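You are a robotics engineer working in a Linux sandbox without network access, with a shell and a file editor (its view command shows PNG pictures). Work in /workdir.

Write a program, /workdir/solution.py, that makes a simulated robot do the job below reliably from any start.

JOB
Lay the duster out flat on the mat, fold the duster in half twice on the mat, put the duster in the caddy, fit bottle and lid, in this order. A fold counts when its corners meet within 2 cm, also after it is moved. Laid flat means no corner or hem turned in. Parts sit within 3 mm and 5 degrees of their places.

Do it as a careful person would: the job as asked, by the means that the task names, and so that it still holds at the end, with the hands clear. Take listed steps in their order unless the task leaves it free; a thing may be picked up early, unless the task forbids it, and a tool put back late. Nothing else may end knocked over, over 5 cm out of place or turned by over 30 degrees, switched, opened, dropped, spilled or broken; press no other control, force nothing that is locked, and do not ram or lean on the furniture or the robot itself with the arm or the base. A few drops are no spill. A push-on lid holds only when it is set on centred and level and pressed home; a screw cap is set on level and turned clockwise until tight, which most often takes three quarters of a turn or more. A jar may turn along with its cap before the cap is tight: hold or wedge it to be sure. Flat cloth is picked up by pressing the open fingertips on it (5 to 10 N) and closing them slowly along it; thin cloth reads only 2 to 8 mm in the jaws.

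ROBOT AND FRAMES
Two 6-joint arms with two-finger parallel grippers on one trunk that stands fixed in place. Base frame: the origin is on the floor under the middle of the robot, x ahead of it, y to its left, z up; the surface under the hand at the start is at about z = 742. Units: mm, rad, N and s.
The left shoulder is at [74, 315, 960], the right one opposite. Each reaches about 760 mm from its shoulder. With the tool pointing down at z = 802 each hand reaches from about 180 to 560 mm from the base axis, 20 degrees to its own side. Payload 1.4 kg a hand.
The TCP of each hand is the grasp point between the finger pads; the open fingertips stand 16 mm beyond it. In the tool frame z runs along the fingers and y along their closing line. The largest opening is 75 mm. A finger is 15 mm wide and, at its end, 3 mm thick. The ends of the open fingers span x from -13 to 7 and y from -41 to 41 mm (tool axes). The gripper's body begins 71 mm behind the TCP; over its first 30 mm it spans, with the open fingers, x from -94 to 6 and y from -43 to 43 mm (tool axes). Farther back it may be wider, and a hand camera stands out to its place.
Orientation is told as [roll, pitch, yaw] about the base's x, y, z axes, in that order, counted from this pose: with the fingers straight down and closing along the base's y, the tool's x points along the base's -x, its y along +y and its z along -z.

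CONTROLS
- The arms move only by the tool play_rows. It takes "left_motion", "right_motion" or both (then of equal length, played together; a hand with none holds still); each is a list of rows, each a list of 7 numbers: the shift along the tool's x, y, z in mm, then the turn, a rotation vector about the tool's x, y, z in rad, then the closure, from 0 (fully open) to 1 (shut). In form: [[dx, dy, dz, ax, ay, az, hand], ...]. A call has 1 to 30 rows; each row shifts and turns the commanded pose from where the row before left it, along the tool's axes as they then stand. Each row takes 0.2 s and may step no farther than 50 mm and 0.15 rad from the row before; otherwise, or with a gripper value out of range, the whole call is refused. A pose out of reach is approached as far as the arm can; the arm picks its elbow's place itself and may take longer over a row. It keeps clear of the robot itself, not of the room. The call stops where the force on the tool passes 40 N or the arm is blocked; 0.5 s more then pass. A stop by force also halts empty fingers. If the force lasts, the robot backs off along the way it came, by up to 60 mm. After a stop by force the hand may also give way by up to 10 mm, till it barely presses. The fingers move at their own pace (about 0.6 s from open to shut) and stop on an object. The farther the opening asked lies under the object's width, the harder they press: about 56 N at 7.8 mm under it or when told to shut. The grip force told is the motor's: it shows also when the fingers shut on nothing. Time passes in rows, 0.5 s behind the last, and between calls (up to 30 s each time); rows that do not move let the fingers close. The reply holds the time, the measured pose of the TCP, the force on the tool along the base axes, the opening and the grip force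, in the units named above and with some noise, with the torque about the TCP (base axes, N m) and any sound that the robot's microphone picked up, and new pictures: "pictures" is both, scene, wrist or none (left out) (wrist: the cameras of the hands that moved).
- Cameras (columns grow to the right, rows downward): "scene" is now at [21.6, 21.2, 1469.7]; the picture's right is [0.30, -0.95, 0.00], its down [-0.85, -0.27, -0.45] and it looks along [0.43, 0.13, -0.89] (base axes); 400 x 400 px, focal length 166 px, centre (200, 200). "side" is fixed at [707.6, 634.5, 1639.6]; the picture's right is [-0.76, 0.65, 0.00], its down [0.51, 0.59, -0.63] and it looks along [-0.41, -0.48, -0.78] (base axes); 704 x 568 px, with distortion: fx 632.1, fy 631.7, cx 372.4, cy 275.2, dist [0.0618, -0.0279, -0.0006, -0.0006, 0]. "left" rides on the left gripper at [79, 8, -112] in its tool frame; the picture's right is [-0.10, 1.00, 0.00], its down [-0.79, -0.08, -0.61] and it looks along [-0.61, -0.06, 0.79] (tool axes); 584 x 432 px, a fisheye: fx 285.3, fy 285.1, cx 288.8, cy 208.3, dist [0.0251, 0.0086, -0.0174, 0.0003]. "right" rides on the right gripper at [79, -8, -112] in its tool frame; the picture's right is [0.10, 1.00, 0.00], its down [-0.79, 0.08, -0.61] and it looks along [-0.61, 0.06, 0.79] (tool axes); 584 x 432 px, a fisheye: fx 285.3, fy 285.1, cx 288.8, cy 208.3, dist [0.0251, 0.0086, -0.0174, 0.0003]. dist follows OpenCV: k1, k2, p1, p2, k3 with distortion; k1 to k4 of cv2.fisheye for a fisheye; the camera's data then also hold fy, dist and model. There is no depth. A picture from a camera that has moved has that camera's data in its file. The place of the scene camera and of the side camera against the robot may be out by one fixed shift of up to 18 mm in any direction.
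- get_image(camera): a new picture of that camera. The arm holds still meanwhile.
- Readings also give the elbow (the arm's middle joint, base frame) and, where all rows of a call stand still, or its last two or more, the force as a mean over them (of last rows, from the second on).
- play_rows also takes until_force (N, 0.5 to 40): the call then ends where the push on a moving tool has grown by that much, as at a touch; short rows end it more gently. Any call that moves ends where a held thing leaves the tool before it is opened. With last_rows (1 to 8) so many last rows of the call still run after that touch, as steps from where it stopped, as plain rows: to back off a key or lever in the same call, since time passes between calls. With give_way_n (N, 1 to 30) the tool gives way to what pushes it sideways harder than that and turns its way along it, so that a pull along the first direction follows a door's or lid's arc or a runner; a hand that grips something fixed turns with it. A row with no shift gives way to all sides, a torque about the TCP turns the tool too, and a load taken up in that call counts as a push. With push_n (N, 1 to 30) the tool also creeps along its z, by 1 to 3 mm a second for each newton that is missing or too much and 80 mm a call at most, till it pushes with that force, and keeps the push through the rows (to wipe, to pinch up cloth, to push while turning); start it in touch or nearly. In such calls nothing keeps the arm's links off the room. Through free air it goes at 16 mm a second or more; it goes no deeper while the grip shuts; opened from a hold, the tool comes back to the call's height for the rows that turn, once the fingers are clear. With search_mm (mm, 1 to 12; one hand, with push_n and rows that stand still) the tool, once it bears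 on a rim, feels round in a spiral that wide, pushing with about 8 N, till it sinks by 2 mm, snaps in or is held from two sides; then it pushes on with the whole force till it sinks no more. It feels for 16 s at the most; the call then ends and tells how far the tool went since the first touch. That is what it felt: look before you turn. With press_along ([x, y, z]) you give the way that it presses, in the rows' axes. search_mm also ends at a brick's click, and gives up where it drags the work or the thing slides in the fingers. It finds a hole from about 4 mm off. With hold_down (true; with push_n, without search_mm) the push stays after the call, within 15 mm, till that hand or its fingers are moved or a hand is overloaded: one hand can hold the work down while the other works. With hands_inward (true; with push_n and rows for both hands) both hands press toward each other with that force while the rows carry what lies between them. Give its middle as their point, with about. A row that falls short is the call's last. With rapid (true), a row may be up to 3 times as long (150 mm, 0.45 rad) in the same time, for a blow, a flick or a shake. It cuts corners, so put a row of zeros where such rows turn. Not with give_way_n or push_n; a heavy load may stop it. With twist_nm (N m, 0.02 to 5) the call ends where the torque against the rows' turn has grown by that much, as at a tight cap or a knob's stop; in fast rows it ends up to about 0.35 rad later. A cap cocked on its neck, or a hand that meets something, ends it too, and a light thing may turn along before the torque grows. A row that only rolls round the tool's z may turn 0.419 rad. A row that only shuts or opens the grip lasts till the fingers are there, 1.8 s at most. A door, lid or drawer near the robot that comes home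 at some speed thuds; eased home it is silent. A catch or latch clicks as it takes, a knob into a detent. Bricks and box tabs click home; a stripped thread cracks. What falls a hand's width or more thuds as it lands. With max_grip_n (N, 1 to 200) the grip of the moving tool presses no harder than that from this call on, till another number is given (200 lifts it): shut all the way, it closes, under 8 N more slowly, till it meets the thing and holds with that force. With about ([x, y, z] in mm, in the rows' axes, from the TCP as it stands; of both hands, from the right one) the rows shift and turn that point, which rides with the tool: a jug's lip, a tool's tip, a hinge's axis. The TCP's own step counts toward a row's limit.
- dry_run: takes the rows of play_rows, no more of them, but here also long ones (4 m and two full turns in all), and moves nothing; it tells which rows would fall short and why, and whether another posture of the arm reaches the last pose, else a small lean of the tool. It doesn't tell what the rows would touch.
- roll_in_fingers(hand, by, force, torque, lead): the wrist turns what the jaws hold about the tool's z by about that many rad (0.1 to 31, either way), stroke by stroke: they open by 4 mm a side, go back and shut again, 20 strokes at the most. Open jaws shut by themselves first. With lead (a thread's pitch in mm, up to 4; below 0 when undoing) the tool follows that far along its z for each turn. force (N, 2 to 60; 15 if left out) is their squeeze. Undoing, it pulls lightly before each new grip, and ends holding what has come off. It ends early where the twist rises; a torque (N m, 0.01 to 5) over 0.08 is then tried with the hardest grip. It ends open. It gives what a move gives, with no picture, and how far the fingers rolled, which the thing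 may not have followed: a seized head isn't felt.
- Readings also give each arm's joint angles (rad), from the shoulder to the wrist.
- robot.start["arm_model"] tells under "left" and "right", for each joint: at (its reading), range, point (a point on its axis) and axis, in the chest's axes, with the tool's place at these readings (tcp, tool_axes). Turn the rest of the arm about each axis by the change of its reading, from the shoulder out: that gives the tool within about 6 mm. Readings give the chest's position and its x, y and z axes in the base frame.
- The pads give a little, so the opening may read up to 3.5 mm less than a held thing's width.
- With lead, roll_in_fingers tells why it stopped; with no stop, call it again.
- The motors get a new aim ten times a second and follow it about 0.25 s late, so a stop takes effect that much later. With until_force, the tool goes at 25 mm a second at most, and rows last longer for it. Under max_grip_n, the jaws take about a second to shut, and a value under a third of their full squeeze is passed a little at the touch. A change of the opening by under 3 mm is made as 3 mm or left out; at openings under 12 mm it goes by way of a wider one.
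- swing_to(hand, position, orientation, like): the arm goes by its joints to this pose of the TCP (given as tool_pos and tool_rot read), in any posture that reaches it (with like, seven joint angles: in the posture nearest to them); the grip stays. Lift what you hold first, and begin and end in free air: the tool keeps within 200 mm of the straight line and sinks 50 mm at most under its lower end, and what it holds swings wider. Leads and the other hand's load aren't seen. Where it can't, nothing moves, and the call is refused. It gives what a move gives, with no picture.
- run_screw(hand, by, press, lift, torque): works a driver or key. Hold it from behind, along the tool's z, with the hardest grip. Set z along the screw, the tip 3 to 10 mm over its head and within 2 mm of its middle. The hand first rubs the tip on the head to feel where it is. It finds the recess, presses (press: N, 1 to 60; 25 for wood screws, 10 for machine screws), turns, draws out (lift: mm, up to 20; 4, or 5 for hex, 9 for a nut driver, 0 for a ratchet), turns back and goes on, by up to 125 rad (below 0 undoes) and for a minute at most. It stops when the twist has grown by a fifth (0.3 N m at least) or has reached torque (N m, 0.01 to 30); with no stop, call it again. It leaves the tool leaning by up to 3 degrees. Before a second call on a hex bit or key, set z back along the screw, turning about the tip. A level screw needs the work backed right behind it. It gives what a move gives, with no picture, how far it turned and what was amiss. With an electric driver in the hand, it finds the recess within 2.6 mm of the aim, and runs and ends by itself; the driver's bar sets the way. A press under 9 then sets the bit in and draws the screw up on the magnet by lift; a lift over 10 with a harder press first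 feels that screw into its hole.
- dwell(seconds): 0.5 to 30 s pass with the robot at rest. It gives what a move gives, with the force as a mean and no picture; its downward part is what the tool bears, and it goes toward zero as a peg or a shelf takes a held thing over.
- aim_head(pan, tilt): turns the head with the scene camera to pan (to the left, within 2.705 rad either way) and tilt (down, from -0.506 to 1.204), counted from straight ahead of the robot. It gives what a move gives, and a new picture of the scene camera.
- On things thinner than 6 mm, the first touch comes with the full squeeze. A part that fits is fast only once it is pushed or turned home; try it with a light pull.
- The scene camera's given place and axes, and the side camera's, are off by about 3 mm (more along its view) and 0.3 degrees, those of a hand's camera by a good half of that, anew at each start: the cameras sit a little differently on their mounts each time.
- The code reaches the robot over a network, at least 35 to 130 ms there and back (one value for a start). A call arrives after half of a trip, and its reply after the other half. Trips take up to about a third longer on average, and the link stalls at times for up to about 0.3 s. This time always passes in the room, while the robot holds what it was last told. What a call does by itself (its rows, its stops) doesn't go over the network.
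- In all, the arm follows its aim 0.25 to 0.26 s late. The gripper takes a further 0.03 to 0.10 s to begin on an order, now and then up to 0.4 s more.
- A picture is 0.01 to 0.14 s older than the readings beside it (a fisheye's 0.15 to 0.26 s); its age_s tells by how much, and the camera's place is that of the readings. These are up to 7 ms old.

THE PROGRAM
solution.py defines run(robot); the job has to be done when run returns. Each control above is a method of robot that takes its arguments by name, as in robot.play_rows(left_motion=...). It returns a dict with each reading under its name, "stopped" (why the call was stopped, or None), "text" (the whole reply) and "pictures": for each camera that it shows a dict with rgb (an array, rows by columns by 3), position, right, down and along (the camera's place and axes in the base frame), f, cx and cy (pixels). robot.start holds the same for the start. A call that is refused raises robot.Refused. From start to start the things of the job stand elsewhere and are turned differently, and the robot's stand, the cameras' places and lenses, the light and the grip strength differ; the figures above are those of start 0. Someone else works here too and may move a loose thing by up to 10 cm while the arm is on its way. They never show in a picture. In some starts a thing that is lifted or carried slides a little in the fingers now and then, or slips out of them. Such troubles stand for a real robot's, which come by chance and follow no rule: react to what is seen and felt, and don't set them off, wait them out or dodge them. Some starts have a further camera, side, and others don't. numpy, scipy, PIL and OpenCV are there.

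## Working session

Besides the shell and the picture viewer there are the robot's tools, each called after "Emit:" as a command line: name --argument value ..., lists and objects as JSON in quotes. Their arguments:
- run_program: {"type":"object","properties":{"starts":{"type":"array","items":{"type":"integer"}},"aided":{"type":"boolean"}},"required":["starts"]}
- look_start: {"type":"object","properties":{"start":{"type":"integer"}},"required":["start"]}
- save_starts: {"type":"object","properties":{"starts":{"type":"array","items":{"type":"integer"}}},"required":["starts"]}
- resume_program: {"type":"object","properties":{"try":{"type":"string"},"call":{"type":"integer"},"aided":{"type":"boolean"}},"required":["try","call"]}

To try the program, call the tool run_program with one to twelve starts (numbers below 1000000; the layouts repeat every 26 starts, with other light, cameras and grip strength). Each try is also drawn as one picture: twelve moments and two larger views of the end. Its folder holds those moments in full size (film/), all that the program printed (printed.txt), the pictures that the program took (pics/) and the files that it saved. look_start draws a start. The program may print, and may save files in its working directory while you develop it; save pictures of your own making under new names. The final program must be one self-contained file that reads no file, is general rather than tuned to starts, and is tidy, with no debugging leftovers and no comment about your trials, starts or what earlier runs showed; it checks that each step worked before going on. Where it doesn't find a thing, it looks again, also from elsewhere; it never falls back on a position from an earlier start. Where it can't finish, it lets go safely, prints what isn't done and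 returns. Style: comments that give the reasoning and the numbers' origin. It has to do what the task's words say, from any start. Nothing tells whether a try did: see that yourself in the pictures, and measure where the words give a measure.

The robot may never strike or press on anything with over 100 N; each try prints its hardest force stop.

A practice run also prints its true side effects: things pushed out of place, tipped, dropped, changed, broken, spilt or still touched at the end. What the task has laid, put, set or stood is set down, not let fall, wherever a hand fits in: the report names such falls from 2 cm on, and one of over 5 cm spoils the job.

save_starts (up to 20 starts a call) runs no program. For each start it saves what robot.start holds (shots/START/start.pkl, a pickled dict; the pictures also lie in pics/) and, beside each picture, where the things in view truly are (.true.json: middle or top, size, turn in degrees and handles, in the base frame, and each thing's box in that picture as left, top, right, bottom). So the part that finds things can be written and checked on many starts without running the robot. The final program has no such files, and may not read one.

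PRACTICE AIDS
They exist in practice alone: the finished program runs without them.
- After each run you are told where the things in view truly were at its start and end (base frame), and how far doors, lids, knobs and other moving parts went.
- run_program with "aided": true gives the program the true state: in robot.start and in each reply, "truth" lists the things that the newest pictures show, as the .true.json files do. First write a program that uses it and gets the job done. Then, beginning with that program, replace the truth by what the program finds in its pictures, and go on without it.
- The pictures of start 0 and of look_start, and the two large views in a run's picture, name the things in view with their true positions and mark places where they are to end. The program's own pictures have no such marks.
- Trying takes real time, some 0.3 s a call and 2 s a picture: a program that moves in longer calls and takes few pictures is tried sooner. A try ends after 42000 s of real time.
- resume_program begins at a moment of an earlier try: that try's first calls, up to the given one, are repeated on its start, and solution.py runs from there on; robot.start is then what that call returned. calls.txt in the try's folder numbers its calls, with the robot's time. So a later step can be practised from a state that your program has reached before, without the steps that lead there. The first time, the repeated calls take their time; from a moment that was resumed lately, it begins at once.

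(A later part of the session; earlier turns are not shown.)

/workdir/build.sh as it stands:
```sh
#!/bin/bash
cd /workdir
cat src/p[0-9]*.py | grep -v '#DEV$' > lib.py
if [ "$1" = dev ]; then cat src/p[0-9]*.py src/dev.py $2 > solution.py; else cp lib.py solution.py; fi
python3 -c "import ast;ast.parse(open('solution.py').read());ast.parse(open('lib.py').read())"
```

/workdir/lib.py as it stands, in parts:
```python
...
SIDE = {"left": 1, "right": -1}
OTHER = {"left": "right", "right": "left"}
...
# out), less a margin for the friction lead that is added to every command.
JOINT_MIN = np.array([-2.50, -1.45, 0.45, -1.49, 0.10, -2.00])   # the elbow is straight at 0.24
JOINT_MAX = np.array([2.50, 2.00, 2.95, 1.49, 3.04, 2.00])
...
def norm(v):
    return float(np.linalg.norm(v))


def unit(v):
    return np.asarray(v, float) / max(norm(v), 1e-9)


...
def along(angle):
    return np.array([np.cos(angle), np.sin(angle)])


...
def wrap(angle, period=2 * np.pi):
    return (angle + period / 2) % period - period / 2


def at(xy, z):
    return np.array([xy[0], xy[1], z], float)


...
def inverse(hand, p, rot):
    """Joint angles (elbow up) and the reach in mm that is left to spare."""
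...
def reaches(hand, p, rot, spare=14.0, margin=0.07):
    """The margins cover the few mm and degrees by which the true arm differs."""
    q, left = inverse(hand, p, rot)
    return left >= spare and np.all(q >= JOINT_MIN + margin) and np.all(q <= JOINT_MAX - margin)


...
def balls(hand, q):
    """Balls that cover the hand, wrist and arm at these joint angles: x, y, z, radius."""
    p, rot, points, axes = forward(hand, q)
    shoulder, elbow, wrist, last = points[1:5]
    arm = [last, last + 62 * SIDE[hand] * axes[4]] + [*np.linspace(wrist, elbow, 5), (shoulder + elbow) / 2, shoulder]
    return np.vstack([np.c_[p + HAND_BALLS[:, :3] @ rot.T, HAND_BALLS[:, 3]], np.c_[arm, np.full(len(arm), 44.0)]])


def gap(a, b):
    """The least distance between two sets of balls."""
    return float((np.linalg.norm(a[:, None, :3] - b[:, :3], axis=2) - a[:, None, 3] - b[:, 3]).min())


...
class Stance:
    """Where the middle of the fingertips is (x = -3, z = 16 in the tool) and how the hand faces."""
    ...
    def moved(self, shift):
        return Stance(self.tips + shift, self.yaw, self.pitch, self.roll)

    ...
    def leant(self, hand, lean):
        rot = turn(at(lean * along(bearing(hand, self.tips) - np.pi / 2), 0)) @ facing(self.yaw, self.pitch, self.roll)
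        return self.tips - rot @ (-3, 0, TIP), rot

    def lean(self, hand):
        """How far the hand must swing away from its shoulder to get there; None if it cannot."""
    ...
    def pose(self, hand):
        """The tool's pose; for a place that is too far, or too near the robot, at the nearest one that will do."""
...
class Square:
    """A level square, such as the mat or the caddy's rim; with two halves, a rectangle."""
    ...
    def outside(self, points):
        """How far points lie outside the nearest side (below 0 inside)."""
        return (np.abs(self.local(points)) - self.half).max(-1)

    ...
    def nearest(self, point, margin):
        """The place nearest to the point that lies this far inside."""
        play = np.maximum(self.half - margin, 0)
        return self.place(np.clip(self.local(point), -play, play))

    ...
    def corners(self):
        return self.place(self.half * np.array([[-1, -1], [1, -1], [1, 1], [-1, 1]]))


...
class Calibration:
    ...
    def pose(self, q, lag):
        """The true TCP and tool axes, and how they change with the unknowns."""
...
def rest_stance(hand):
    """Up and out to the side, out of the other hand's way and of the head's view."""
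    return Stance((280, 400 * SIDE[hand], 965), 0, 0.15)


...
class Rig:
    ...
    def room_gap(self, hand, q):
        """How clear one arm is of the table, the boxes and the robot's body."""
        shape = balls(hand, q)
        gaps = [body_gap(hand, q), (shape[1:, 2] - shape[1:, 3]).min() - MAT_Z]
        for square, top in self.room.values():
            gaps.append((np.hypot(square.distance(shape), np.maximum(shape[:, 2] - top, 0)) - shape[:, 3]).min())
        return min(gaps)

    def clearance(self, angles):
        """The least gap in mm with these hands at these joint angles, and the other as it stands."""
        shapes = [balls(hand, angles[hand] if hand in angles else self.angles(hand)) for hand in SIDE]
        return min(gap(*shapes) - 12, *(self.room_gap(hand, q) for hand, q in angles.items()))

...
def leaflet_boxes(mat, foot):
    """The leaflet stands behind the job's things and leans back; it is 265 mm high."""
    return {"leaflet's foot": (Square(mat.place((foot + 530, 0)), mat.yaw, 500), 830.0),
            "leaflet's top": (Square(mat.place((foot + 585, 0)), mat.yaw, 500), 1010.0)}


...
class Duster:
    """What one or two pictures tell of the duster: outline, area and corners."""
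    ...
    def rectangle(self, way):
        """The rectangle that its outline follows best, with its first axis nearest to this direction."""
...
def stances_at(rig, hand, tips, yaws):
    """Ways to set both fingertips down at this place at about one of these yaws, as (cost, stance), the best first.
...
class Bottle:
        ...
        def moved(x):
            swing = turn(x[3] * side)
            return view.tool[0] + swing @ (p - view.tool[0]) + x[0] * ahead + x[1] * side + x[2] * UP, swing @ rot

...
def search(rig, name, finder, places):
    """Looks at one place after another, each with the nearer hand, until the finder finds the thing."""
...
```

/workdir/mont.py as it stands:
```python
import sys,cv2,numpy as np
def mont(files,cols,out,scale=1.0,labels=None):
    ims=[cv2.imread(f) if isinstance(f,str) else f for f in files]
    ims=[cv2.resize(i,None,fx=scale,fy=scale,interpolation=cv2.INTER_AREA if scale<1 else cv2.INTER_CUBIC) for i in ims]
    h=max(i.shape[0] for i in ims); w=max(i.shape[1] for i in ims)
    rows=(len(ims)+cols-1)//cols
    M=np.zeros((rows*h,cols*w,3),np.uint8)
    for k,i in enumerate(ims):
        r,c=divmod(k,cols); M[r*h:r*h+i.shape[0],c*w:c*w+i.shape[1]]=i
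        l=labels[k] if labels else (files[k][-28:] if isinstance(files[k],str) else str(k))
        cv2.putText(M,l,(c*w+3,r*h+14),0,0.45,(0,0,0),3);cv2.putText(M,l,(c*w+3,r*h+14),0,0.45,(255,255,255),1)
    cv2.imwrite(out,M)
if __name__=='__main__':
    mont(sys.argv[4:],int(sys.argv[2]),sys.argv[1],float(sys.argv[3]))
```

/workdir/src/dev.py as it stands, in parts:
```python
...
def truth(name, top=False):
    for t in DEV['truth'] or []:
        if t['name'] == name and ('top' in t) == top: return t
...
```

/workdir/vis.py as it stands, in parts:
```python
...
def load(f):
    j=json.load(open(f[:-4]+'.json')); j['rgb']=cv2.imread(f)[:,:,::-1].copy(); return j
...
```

```bash
cd /workdir; sed -i 's/JOINT_MIN = np.array(\[-2.50, -1.45, 0.45,/JOINT_MIN = np.array([-2.50, -1.45, 0.60,/' src/p01_geometry.py; ./build.sh; cat > t29.py <<'E'
from lib import *
import json,glob
class A: pass
def fake(mat):
    rig=object.__new__(Rig); rig.mat=Square(mat,0,210); rig.room={'caddy':(Square(np.array(mat)+(-40,-345),0,100),795.)}
    rig.room.update(leaflet_boxes(rig.mat,210)); rig.arms={}
    for h in SIDE:
        a=A(); a.goal=rest_stance(h).pose(h); rig.arms[h]=a
    return rig
if __name__=='__main__':
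  mats=[]
  for n in range(26):
    for f in glob.glob(f'shots/{n}/pics/*scene*.true.json'):
        mats+=[tuple(t['top'][:2]) for t in json.load(open(f))['things'] if t['name']=='mat']
  print(sorted(set(mats)))
  for m in sorted(set(mats)):
    rig=fake(m); c=rig.mat.nearest((400,0),170); out=[]
    for far in SIDE:
        near=OTHER[far]
        f=stances_at(rig,far,at(c+(133,0),742),[0]); n=stances_at(rig,near,at(c-(133,0),742),[0])
        if not f or not n: out.append(f'{far}: none {len(f)} {len(n)}'); continue
        f,n=f[0][1],n[0][1]
        cl=[rig.clearance({far:inverse(far,*f.moved((0,dy,dz)).pose(far))[0],near:inverse(near,*n.moved((0,dy,dz)).pose(near))[0]}) for dy,dz in((0,0),(-120,150),(120,150),(-60,10),(60,10))]
        ln=[f.moved((0,dy,dz)).lean(far) for dy,dz in((-120,150),(120,150),(-60,10),(60,10))]
        out.append(f'{far[0]} far yaw {f.yaw:.2f} p {f.pitch:.2f} | near yaw {n.yaw:.2f} p {n.pitch:.2f} | cl {np.round(cl)} lean {[None if l is None else round(l,2) for l in ln]}')
    print(m,c); [print('    ',o) for o in out]
E
python3 t29.py
```

```text
[(380.0, -50.0), (380.0, 0.0), (380.0, 100.0), (380.0, 150.0), (430.0, -50.0), (430.0, 0.0), (430.0, 50.0), (430.0, 100.0), (430.0, 150.0), (480.0, 0.0), (480.0, 50.0), (480.0, 100.0), (480.0, 150.0), (530.0, 100.0), (530.0, 150.0)]
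(380.0, -50.0) [400. -10.]
     l far yaw 0.00 p 0.45 | near yaw 0.80 p -0.00 | cl [  2. -34. -29.  -4.  -3.] lean [np.float64(0.38), np.float64(0.0), np.float64(0.1), np.float64(0.0)]
     r far yaw -0.00 p 0.40 | near yaw 0.80 p -0.00 | cl [  8. -10.  10.  10.   7.] lean [np.float64(0.0), np.float64(0.36), np.float64(0.0), np.float64(0.09)]
(380.0, 0.0) [4.0000000e+02 1.2246468e-15]
     l far yaw -0.00 p 0.40 | near yaw 0.80 p -0.00 | cl [  4. -31. -29.  -1.   0.] lean [np.float64(0.38), np.float64(0.0), np.float64(0.12), np.float64(0.0)]
     r far yaw 0.00 p 0.40 | near yaw 0.80 p -0.00 | cl [  8. -10.  10.  10.   7.] lean [np.float64(0.0), np.float64(0.38), np.float64(0.0), np.float64(0.12)]
(380.0, 100.0) [400.  60.]
     l far yaw 0.00 p 0.25 | near yaw -0.75 p -0.00 | cl [  5.   8. -27.   8.   8.] lean [np.float64(0.35), np.float64(0.0), np.float64(0.1), np.float64(0.0)]
     r far yaw -0.00 p 0.60 | near yaw 0.80 p -0.00 | cl [  6. -11.  -3.   6.  -2.] lean [np.float64(0.0), np.float64(0.43), np.float64(0.0), np.float64(0.14)]
(380.0, 150.0) [400. 110.]
     l far yaw -0.00 p 0.20 | near yaw -0.70 p -0.00 | cl [  2.  10. -43.   5.   5.] lean [np.float64(0.28), np.float64(0.0), np.float64(0.04), np.float64(0.0)]
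     r far yaw -0.00 p 0.80 | near yaw 0.80 p -0.00 | cl [-24. -29. -29. -25. -26.] lean [np.float64(0.0), np.float64(0.52), np.float64(0.0), np.float64(0.19)]
(430.0, -50.0) [400. -10.]
     l far yaw 0.00 p 0.45 | near yaw 0.80 p -0.00 | cl [  2. -34. -29.  -4.  -3.] lean [np.float64(0.38), np.float64(0.0), np.float64(0.1), np.float64(0.0)]
     r far yaw -0.00 p 0.40 | near yaw 0.80 p -0.00 | cl [  8. -10.  10.  10.   7.] lean [np.float64(0.0), np.float64(0.36), np.float64(0.0), np.float64(0.09)]
(430.0, 0.0) [ 4.0000000e+02 -1.8369702e-15]
     l far yaw -0.00 p 0.40 | near yaw 0.80 p -0.00 | cl [  4. -31. -29.  -1.   0.] lean [np.float64(0.38), np.float64(0.0), np.float64(0.12), np.float64(0.0)]
     r far yaw 0.00 p 0.40 | near yaw 0.80 p -0.00 | cl [  8. -10.  10.  10.   7.] lean [np.float64(0.0), np.float64(0.38), np.float64(0.0), np.float64(0.12)]
(430.0, 50.0) [400.  10.]
     l far yaw 0.00 p 0.40 | near yaw 0.80 p -0.00 | cl [  3. -32. -29.  -1.  -0.] lean [np.float64(0.36), np.float64(0.0), np.float64(0.09), np.float64(0.0)]
     r far yaw 0.00 p 0.45 | near yaw 0.80 p -0.00 | cl [  8. -10.   5.   9.   6.] lean [np.float64(0.0), np.float64(0.38), np.float64(0.0), np.float64(0.1)]
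(430.0, 100.0) [400.  60.]
     l far yaw 0.00 p 0.25 | near yaw -0.75 p -0.00 | cl [  5.   8. -27.   8.   8.] lean [np.float64(0.35), np.float64(0.0), np.float64(0.1), np.float64(0.0)]
     r far yaw -0.00 p 0.60 | near yaw 0.80 p -0.00 | cl [  6. -11.  -3.   6.  -2.] lean [np.float64(0.0), np.float64(0.43), np.float64(0.0), np.float64(0.14)]
(430.0, 150.0) [400. 110.]
     l far yaw -0.00 p 0.20 | near yaw -0.70 p -0.00 | cl [  2.  10. -43.   5.   5.] lean [np.float64(0.28), np.float64(0.0), np.float64(0.04), np.float64(0.0)]
     r far yaw -0.00 p 0.80 | near yaw 0.80 p -0.00 | cl [-24. -29. -29. -25. -26.] lean [np.float64(0.0), np.float64(0.52), np.float64(0.0), np.float64(0.19)]
(480.0, 0.0) [ 4.4000000e+02 -4.8985872e-15]
     l far yaw -0.00 p 0.55 | near yaw 0.00 p -0.00 | cl [ -8. -45. -33. -22. -13.] lean [np.float64(0.39), np.float64(0.0), np.float64(0.12), np.float64(0.0)]
     r far yaw 0.00 p 0.55 | near yaw -0.00 p -0.00 | cl [ -8. -33. -45. -13. -22.] lean [np.float64(0.0), np.float64(0.39), np.float64(0.0), np.float64(0.12)]
(480.0, 50.0) [440.  10.]
     l far yaw 0.00 p 0.55 | near yaw 0.00 p -0.00 | cl [ -6. -45. -33. -21. -14.] lean [np.float64(0.36), np.float64(0.0), np.float64(0.09), np.float64(0.0)]
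     r far yaw -0.00 p 0.60 | near yaw -0.00 p -0.00 | cl [-14. -31. -48. -13. -26.] lean [np.float64(0.0), np.float64(0.38), np.float64(0.0), np.float64(0.11)]
(480.0, 100.0) [440.  60.]
     l far yaw 0.00 p 0.40 | near yaw 0.00 p -0.00 | cl [ -5. -28. -30.  -3. -13.] lean [np.float64(0.35), np.float64(0.0), np.float64(0.1), np.float64(0.0)]
     r far yaw 0.00 p 0.75 | near yaw 0.00 p -0.00 | cl [-32. -48. -46. -27. -59.] lean [np.float64(0.0), np.float64(0.45), np.float64(0.0), np.float64(0.16)]
(480.0, 150.0) [440. 110.]
     l far yaw 0.00 p 0.35 | near yaw 0.00 p -0.00 | cl [ -9. -32. -31.  -2.   5.] lean [np.float64(0.28), np.float64(0.0), np.float64(0.04), np.float64(0.0)]
     r far yaw 0.45 p 0.80 | near yaw -0.00 p -0.00 | cl [-30. -38. -23. -35. -22.] lean [np.float64(0.0), np.float64(0.46), np.float64(0.0), np.float64(0.15)]
(530.0, 100.0) [490.  60.]
     l far yaw -0.00 p 0.60 | near yaw 0.00 p -0.00 | cl [-27. -65. -35. -36. -21.] lean [np.float64(0.34), np.float64(0.0), np.float64(0.1), np.float64(0.0)]
     right: none 0 7
(530.0, 150.0) [490. 110.]
     l far yaw -0.00 p 0.55 | near yaw -0.00 p 0.15 | cl [-19. -56. -28. -24.  -7.] lean [np.float64(0.27), np.float64(0.0), np.float64(0.04), np.float64(0.0)]
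     right: none 0 7
```

```bash
cd /workdir; cat > t30.py <<'E'
from t29 import *
rig=fake((430,50)); rig.room={}
P=np.arange(-.6,.81,.1)
def opts(h,tips,phi):
    out=[]
    for yaw in (phi,phi+np.pi):
      for dy in (0,-.2,.2):
        for p in P:
            s=Stance(tips,yaw+dy,p); pose=s.leant(h,0)
            if reaches(h,*pose):
                q=inverse(h,*pose)[0]
                if rig.room_gap(h,q)>0: out.append((s,balls(h,q),abs(dy)))
    return out
for c in ((360,0),(400,0),(440,0),(400,80),(450,80)):
  for deg in (0,30,45,60,90,120,135,150):
    phi=np.radians(deg); d=along(phi); best=[]
    for w,za,zb in((110,0,0),):
      for sg in (1,-1):
        L=opts('left',at(np.array(c)+sg*d*w/2,742+za),phi); R=opts('right',at(np.array(c)-sg*d*w/2,742+zb),phi)
        ok=[(max(abs(a.pitch),abs(b.pitch))+.1*(abs(a.pitch)+abs(b.pitch))+1.5*(da+db),a,b) for a,ba,da in L for b,bb,db in R if gap(ba,bb)>8]
        if ok: k,a,b=min(ok,key=lambda o:o[0]); best.append(f'sg{sg} cost {k:.2f} L yaw {np.degrees(wrap(a.yaw)):.0f} p {a.pitch:.1f} R yaw {np.degrees(wrap(b.yaw)):.0f} p {b.pitch:.1f}')
    print(c,deg,best)
E
time python3 t30.py
```

```text
(360, 0) 0 []
(360, 0) 30 ['sg1 cost 0.78 L yaw 30 p -0.4 R yaw 41 p 0.4']
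(360, 0) 45 ['sg1 cost 0.48 L yaw -135 p 0.4 R yaw 45 p 0.4', 'sg-1 cost 1.29 L yaw -124 p -0.6 R yaw 34 p 0.3']
(360, 0) 60 ['sg1 cost 0.48 L yaw -120 p 0.4 R yaw 60 p 0.4', 'sg-1 cost 1.29 L yaw -131 p -0.6 R yaw 71 p 0.3']
(360, 0) 90 ['sg1 cost 0.48 L yaw -90 p 0.4 R yaw 90 p 0.4']
(360, 0) 120 ['sg1 cost 0.48 L yaw -60 p 0.4 R yaw 120 p 0.4', 'sg-1 cost 1.29 L yaw -71 p 0.3 R yaw 131 p -0.6']
(360, 0) 135 ['sg1 cost 0.48 L yaw -45 p 0.4 R yaw 135 p 0.4', 'sg-1 cost 1.29 L yaw -34 p 0.3 R yaw 124 p -0.6']
(360, 0) 150 ['sg1 cost 0.78 L yaw -41 p 0.4 R yaw -30 p -0.4']
(400, 0) 0 []
(400, 0) 30 ['sg1 cost 0.68 L yaw 30 p -0.2 R yaw 30 p 0.6', 'sg-1 cost 1.29 L yaw -161 p -0.6 R yaw 41 p 0.3']
(400, 0) 45 ['sg1 cost 0.48 L yaw -135 p 0.4 R yaw 45 p 0.4', 'sg-1 cost 1.29 L yaw -146 p -0.6 R yaw 56 p 0.3']
(400, 0) 60 ['sg1 cost 0.48 L yaw -120 p 0.4 R yaw 60 p 0.4', 'sg-1 cost 1.29 L yaw -131 p -0.6 R yaw 71 p 0.3']
(400, 0) 90 ['sg1 cost 0.48 L yaw -90 p 0.4 R yaw 90 p 0.4']
(400, 0) 120 ['sg1 cost 0.48 L yaw -60 p 0.4 R yaw 120 p 0.4', 'sg-1 cost 1.29 L yaw -71 p 0.3 R yaw 131 p -0.6']
(400, 0) 135 ['sg1 cost 0.48 L yaw -45 p 0.4 R yaw 135 p 0.4', 'sg-1 cost 1.29 L yaw -56 p 0.3 R yaw 146 p -0.6']
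(400, 0) 150 ['sg1 cost 0.68 L yaw -30 p 0.6 R yaw -30 p -0.2', 'sg-1 cost 1.29 L yaw -41 p 0.3 R yaw 161 p -0.6']
(440, 0) 0 []
(440, 0) 30 ['sg1 cost 0.88 L yaw -139 p 0.3 R yaw 30 p 0.5', 'sg-1 cost 1.29 L yaw -161 p -0.6 R yaw 41 p 0.3']
(440, 0) 45 ['sg1 cost 0.48 L yaw -135 p 0.4 R yaw 45 p 0.4']
(440, 0) 60 ['sg1 cost 0.48 L yaw -120 p 0.4 R yaw 60 p 0.4']
(440, 0) 90 ['sg1 cost 0.48 L yaw -90 p 0.4 R yaw 90 p 0.4']
(440, 0) 120 ['sg1 cost 0.48 L yaw -60 p 0.4 R yaw 120 p 0.4']
(440, 0) 135 ['sg1 cost 0.48 L yaw -45 p 0.4 R yaw 135 p 0.4']
(440, 0) 150 ['sg1 cost 0.88 L yaw -30 p 0.5 R yaw 139 p 0.3', 'sg-1 cost 1.29 L yaw -41 p 0.3 R yaw 161 p -0.6']
(400, 80) 0 []
(400, 80) 30 ['sg1 cost 0.48 L yaw 30 p -0.4 R yaw 30 p 0.4']
(400, 80) 45 ['sg1 cost 0.48 L yaw 45 p -0.4 R yaw 45 p 0.4']
(400, 80) 60 ['sg1 cost 0.48 L yaw -120 p 0.4 R yaw 60 p 0.4']
(400, 80) 90 ['sg1 cost 0.47 L yaw 90 p -0.4 R yaw 90 p 0.3']
(400, 80) 120 ['sg1 cost 0.48 L yaw -60 p 0.4 R yaw 120 p 0.4']
(400, 80) 135 ['sg1 cost 0.48 L yaw -45 p 0.4 R yaw 135 p 0.4']
(400, 80) 150 ['sg1 cost 0.78 L yaw -30 p 0.7 R yaw 150 p 0.1', 'sg-1 cost 1.29 L yaw -41 p 0.3 R yaw 161 p -0.6']
(450, 80) 0 ['sg1 cost 1.29 L yaw 11 p 0.3 R yaw 169 p -0.6']
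(450, 80) 30 ['sg1 cost 0.89 L yaw 30 p -0.1 R yaw 30 p 0.8']
(450, 80) 45 ['sg1 cost 0.58 L yaw 45 p -0.3 R yaw 45 p 0.5']
(450, 80) 60 ['sg1 cost 0.48 L yaw -120 p 0.4 R yaw 60 p 0.4']
(450, 80) 90 ['sg1 cost 0.47 L yaw 90 p -0.4 R yaw 90 p 0.3']
(450, 80) 120 ['sg1 cost 0.78 L yaw -60 p 0.4 R yaw 109 p 0.4']
(450, 80) 135 []
(450, 80) 150 ['sg-1 cost 1.29 L yaw -41 p 0.3 R yaw 161 p -0.6']
real	0m7.157s
user	0m7.295s
sys	0m0.048s
```

```bash
cd /workdir; cat > t31.py <<'E'
from ld import *
import re
# outline figures of the nearly flat states of run 011
for s in (12,15,18,19,20,21,23):
    ids=[]
    for l in open(f'runs/011_start{s}/dev.txt'):
        m=re.search(r'view (\d+) look_at',l)
        if m: ids.append(int(m[1]))
        if 'ROUND' in l and float(l.split()[5])>.7:
            vs=[load('011',s,i) for i in ids[-2:]]; d=Duster(vs,vs[0].mat.centre); box=d.rectangle(np.array([1.,0]))
            st=box.outside(d.border); C=box.corners()
            deficit=[norm(c-box.centre)-((d.border-box.centre)@unit(c-box.centre)).max() for c in C]
            T=vs[-1].C; g=[round(norm(T[i]-T[(i+1)%4])) for i in range(4)]
            print(s,ids[-1],'spread %.2f true %.2f top %d'%(d.spread,vs[-1].truth['duster']['lies_open'],vs[-1].truth['duster']['top_z']),np.round(2*box.half),'stray %.0f %.0f'%(st.min(),st.max()),'def',np.round(deficit),'out %.0f'%vs[0].mat.outside(d.border).max(),'true',g,np.round(T[:,2]-742))
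E
python3 t31.py
```

```text
12 31 spread 0.75 true 0.78 top 761 [273. 242.] stray -23 28 def [ 24.  14.  10. -20.] out 30 true [174, 282, 251, 281] [ -1.   3.   1. -37.]
12 41 spread 0.80 true 0.81 top 761 [284. 244.] stray -8 10 def [ 4. -9.  9.  3.] out -12 true [201, 282, 209, 287] [7. 6. 2. 6.]
12 51 spread 0.71 true 0.72 top 759 [257. 239.] stray -9 29 def [  5.  -1.  13. -18.] out 27 true [194, 276, 220, 233] [  1.   5. -15.   1.]
15 29 spread 0.87 true 0.88 top 767 [284. 277.] stray -39 14 def [-3.  8. -4. 47.] out 33 true [282, 292, 222, 229] [ 5. 11.  1.  1.]
15 39 spread 0.98 true 0.98 top 752 [288. 294.] stray -8 6 def [ 3.  6. -1.  5.] out 12 true [291, 287, 288, 295] [10.  5.  1.  1.]
15 49 spread 0.93 true 0.93 top 772 [292. 273.] stray -15 21 def [  2.   7.   2. -11.] out 3 true [293, 266, 284, 296] [2. 6. 3. 1.]
18 29 spread 0.95 true 0.96 top 757 [285. 290.] stray -7 6 def [3. 3. 4. 6.] out 37 true [290, 274, 295, 279] [4. 1. 1. 1.]
18 39 spread 0.97 true 0.98 top 757 [291. 291.] stray -10 4 def [ 2.  3.  0. 12.] out -24 true [288, 292, 295, 279] [ 7. 15.  1.  3.]
18 50 spread 0.91 true 0.92 top 762 [288. 276.] stray -16 7 def [7. 3. 2. 1.] out -43 true [289, 272, 286, 271] [ 6.  4.  1. 15.]
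19 47 spread 0.95 true 0.95 top 757 [283. 292.] stray -16 9 def [12. 12. -5.  4.] out 34 true [296, 294, 277, 250] [ 4. -1.  1.  1.]
20 41 spread 0.75 true 0.75 top 763 [255. 268.] stray -41 8 def [33. 28. -1.  3.] out 33 true [220, 262, 227, 146] [-1.  7.  3.  1.]
21 31 spread 0.94 true 0.94 top 773 [283. 289.] stray -13 7 def [ 2. -1.  6. 16.] out 30 true [294, 298, 250, 287] [ 0.  0.  1. 20.]
21 41 spread 0.95 true 0.96 top 757 [290. 284.] stray -16 4 def [ 5.  1.  1. 21.] out 8 true [286, 287, 271, 284] [ 3.  1.  1. 11.]
21 46 spread 0.91 true 0.92 top 767 [290. 276.] stray -22 8 def [ 4.  3. 18. 17.] out 8 true [289, 245, 273, 286] [ 3.  1.  2. 11.]
23 49 spread 0.91 true 0.91 top 765 [278. 286.] stray -17 14 def [15.  6.  2. -6.] out 19 true [289, 295, 282, 222] [0. 1. 1. 1.]
```

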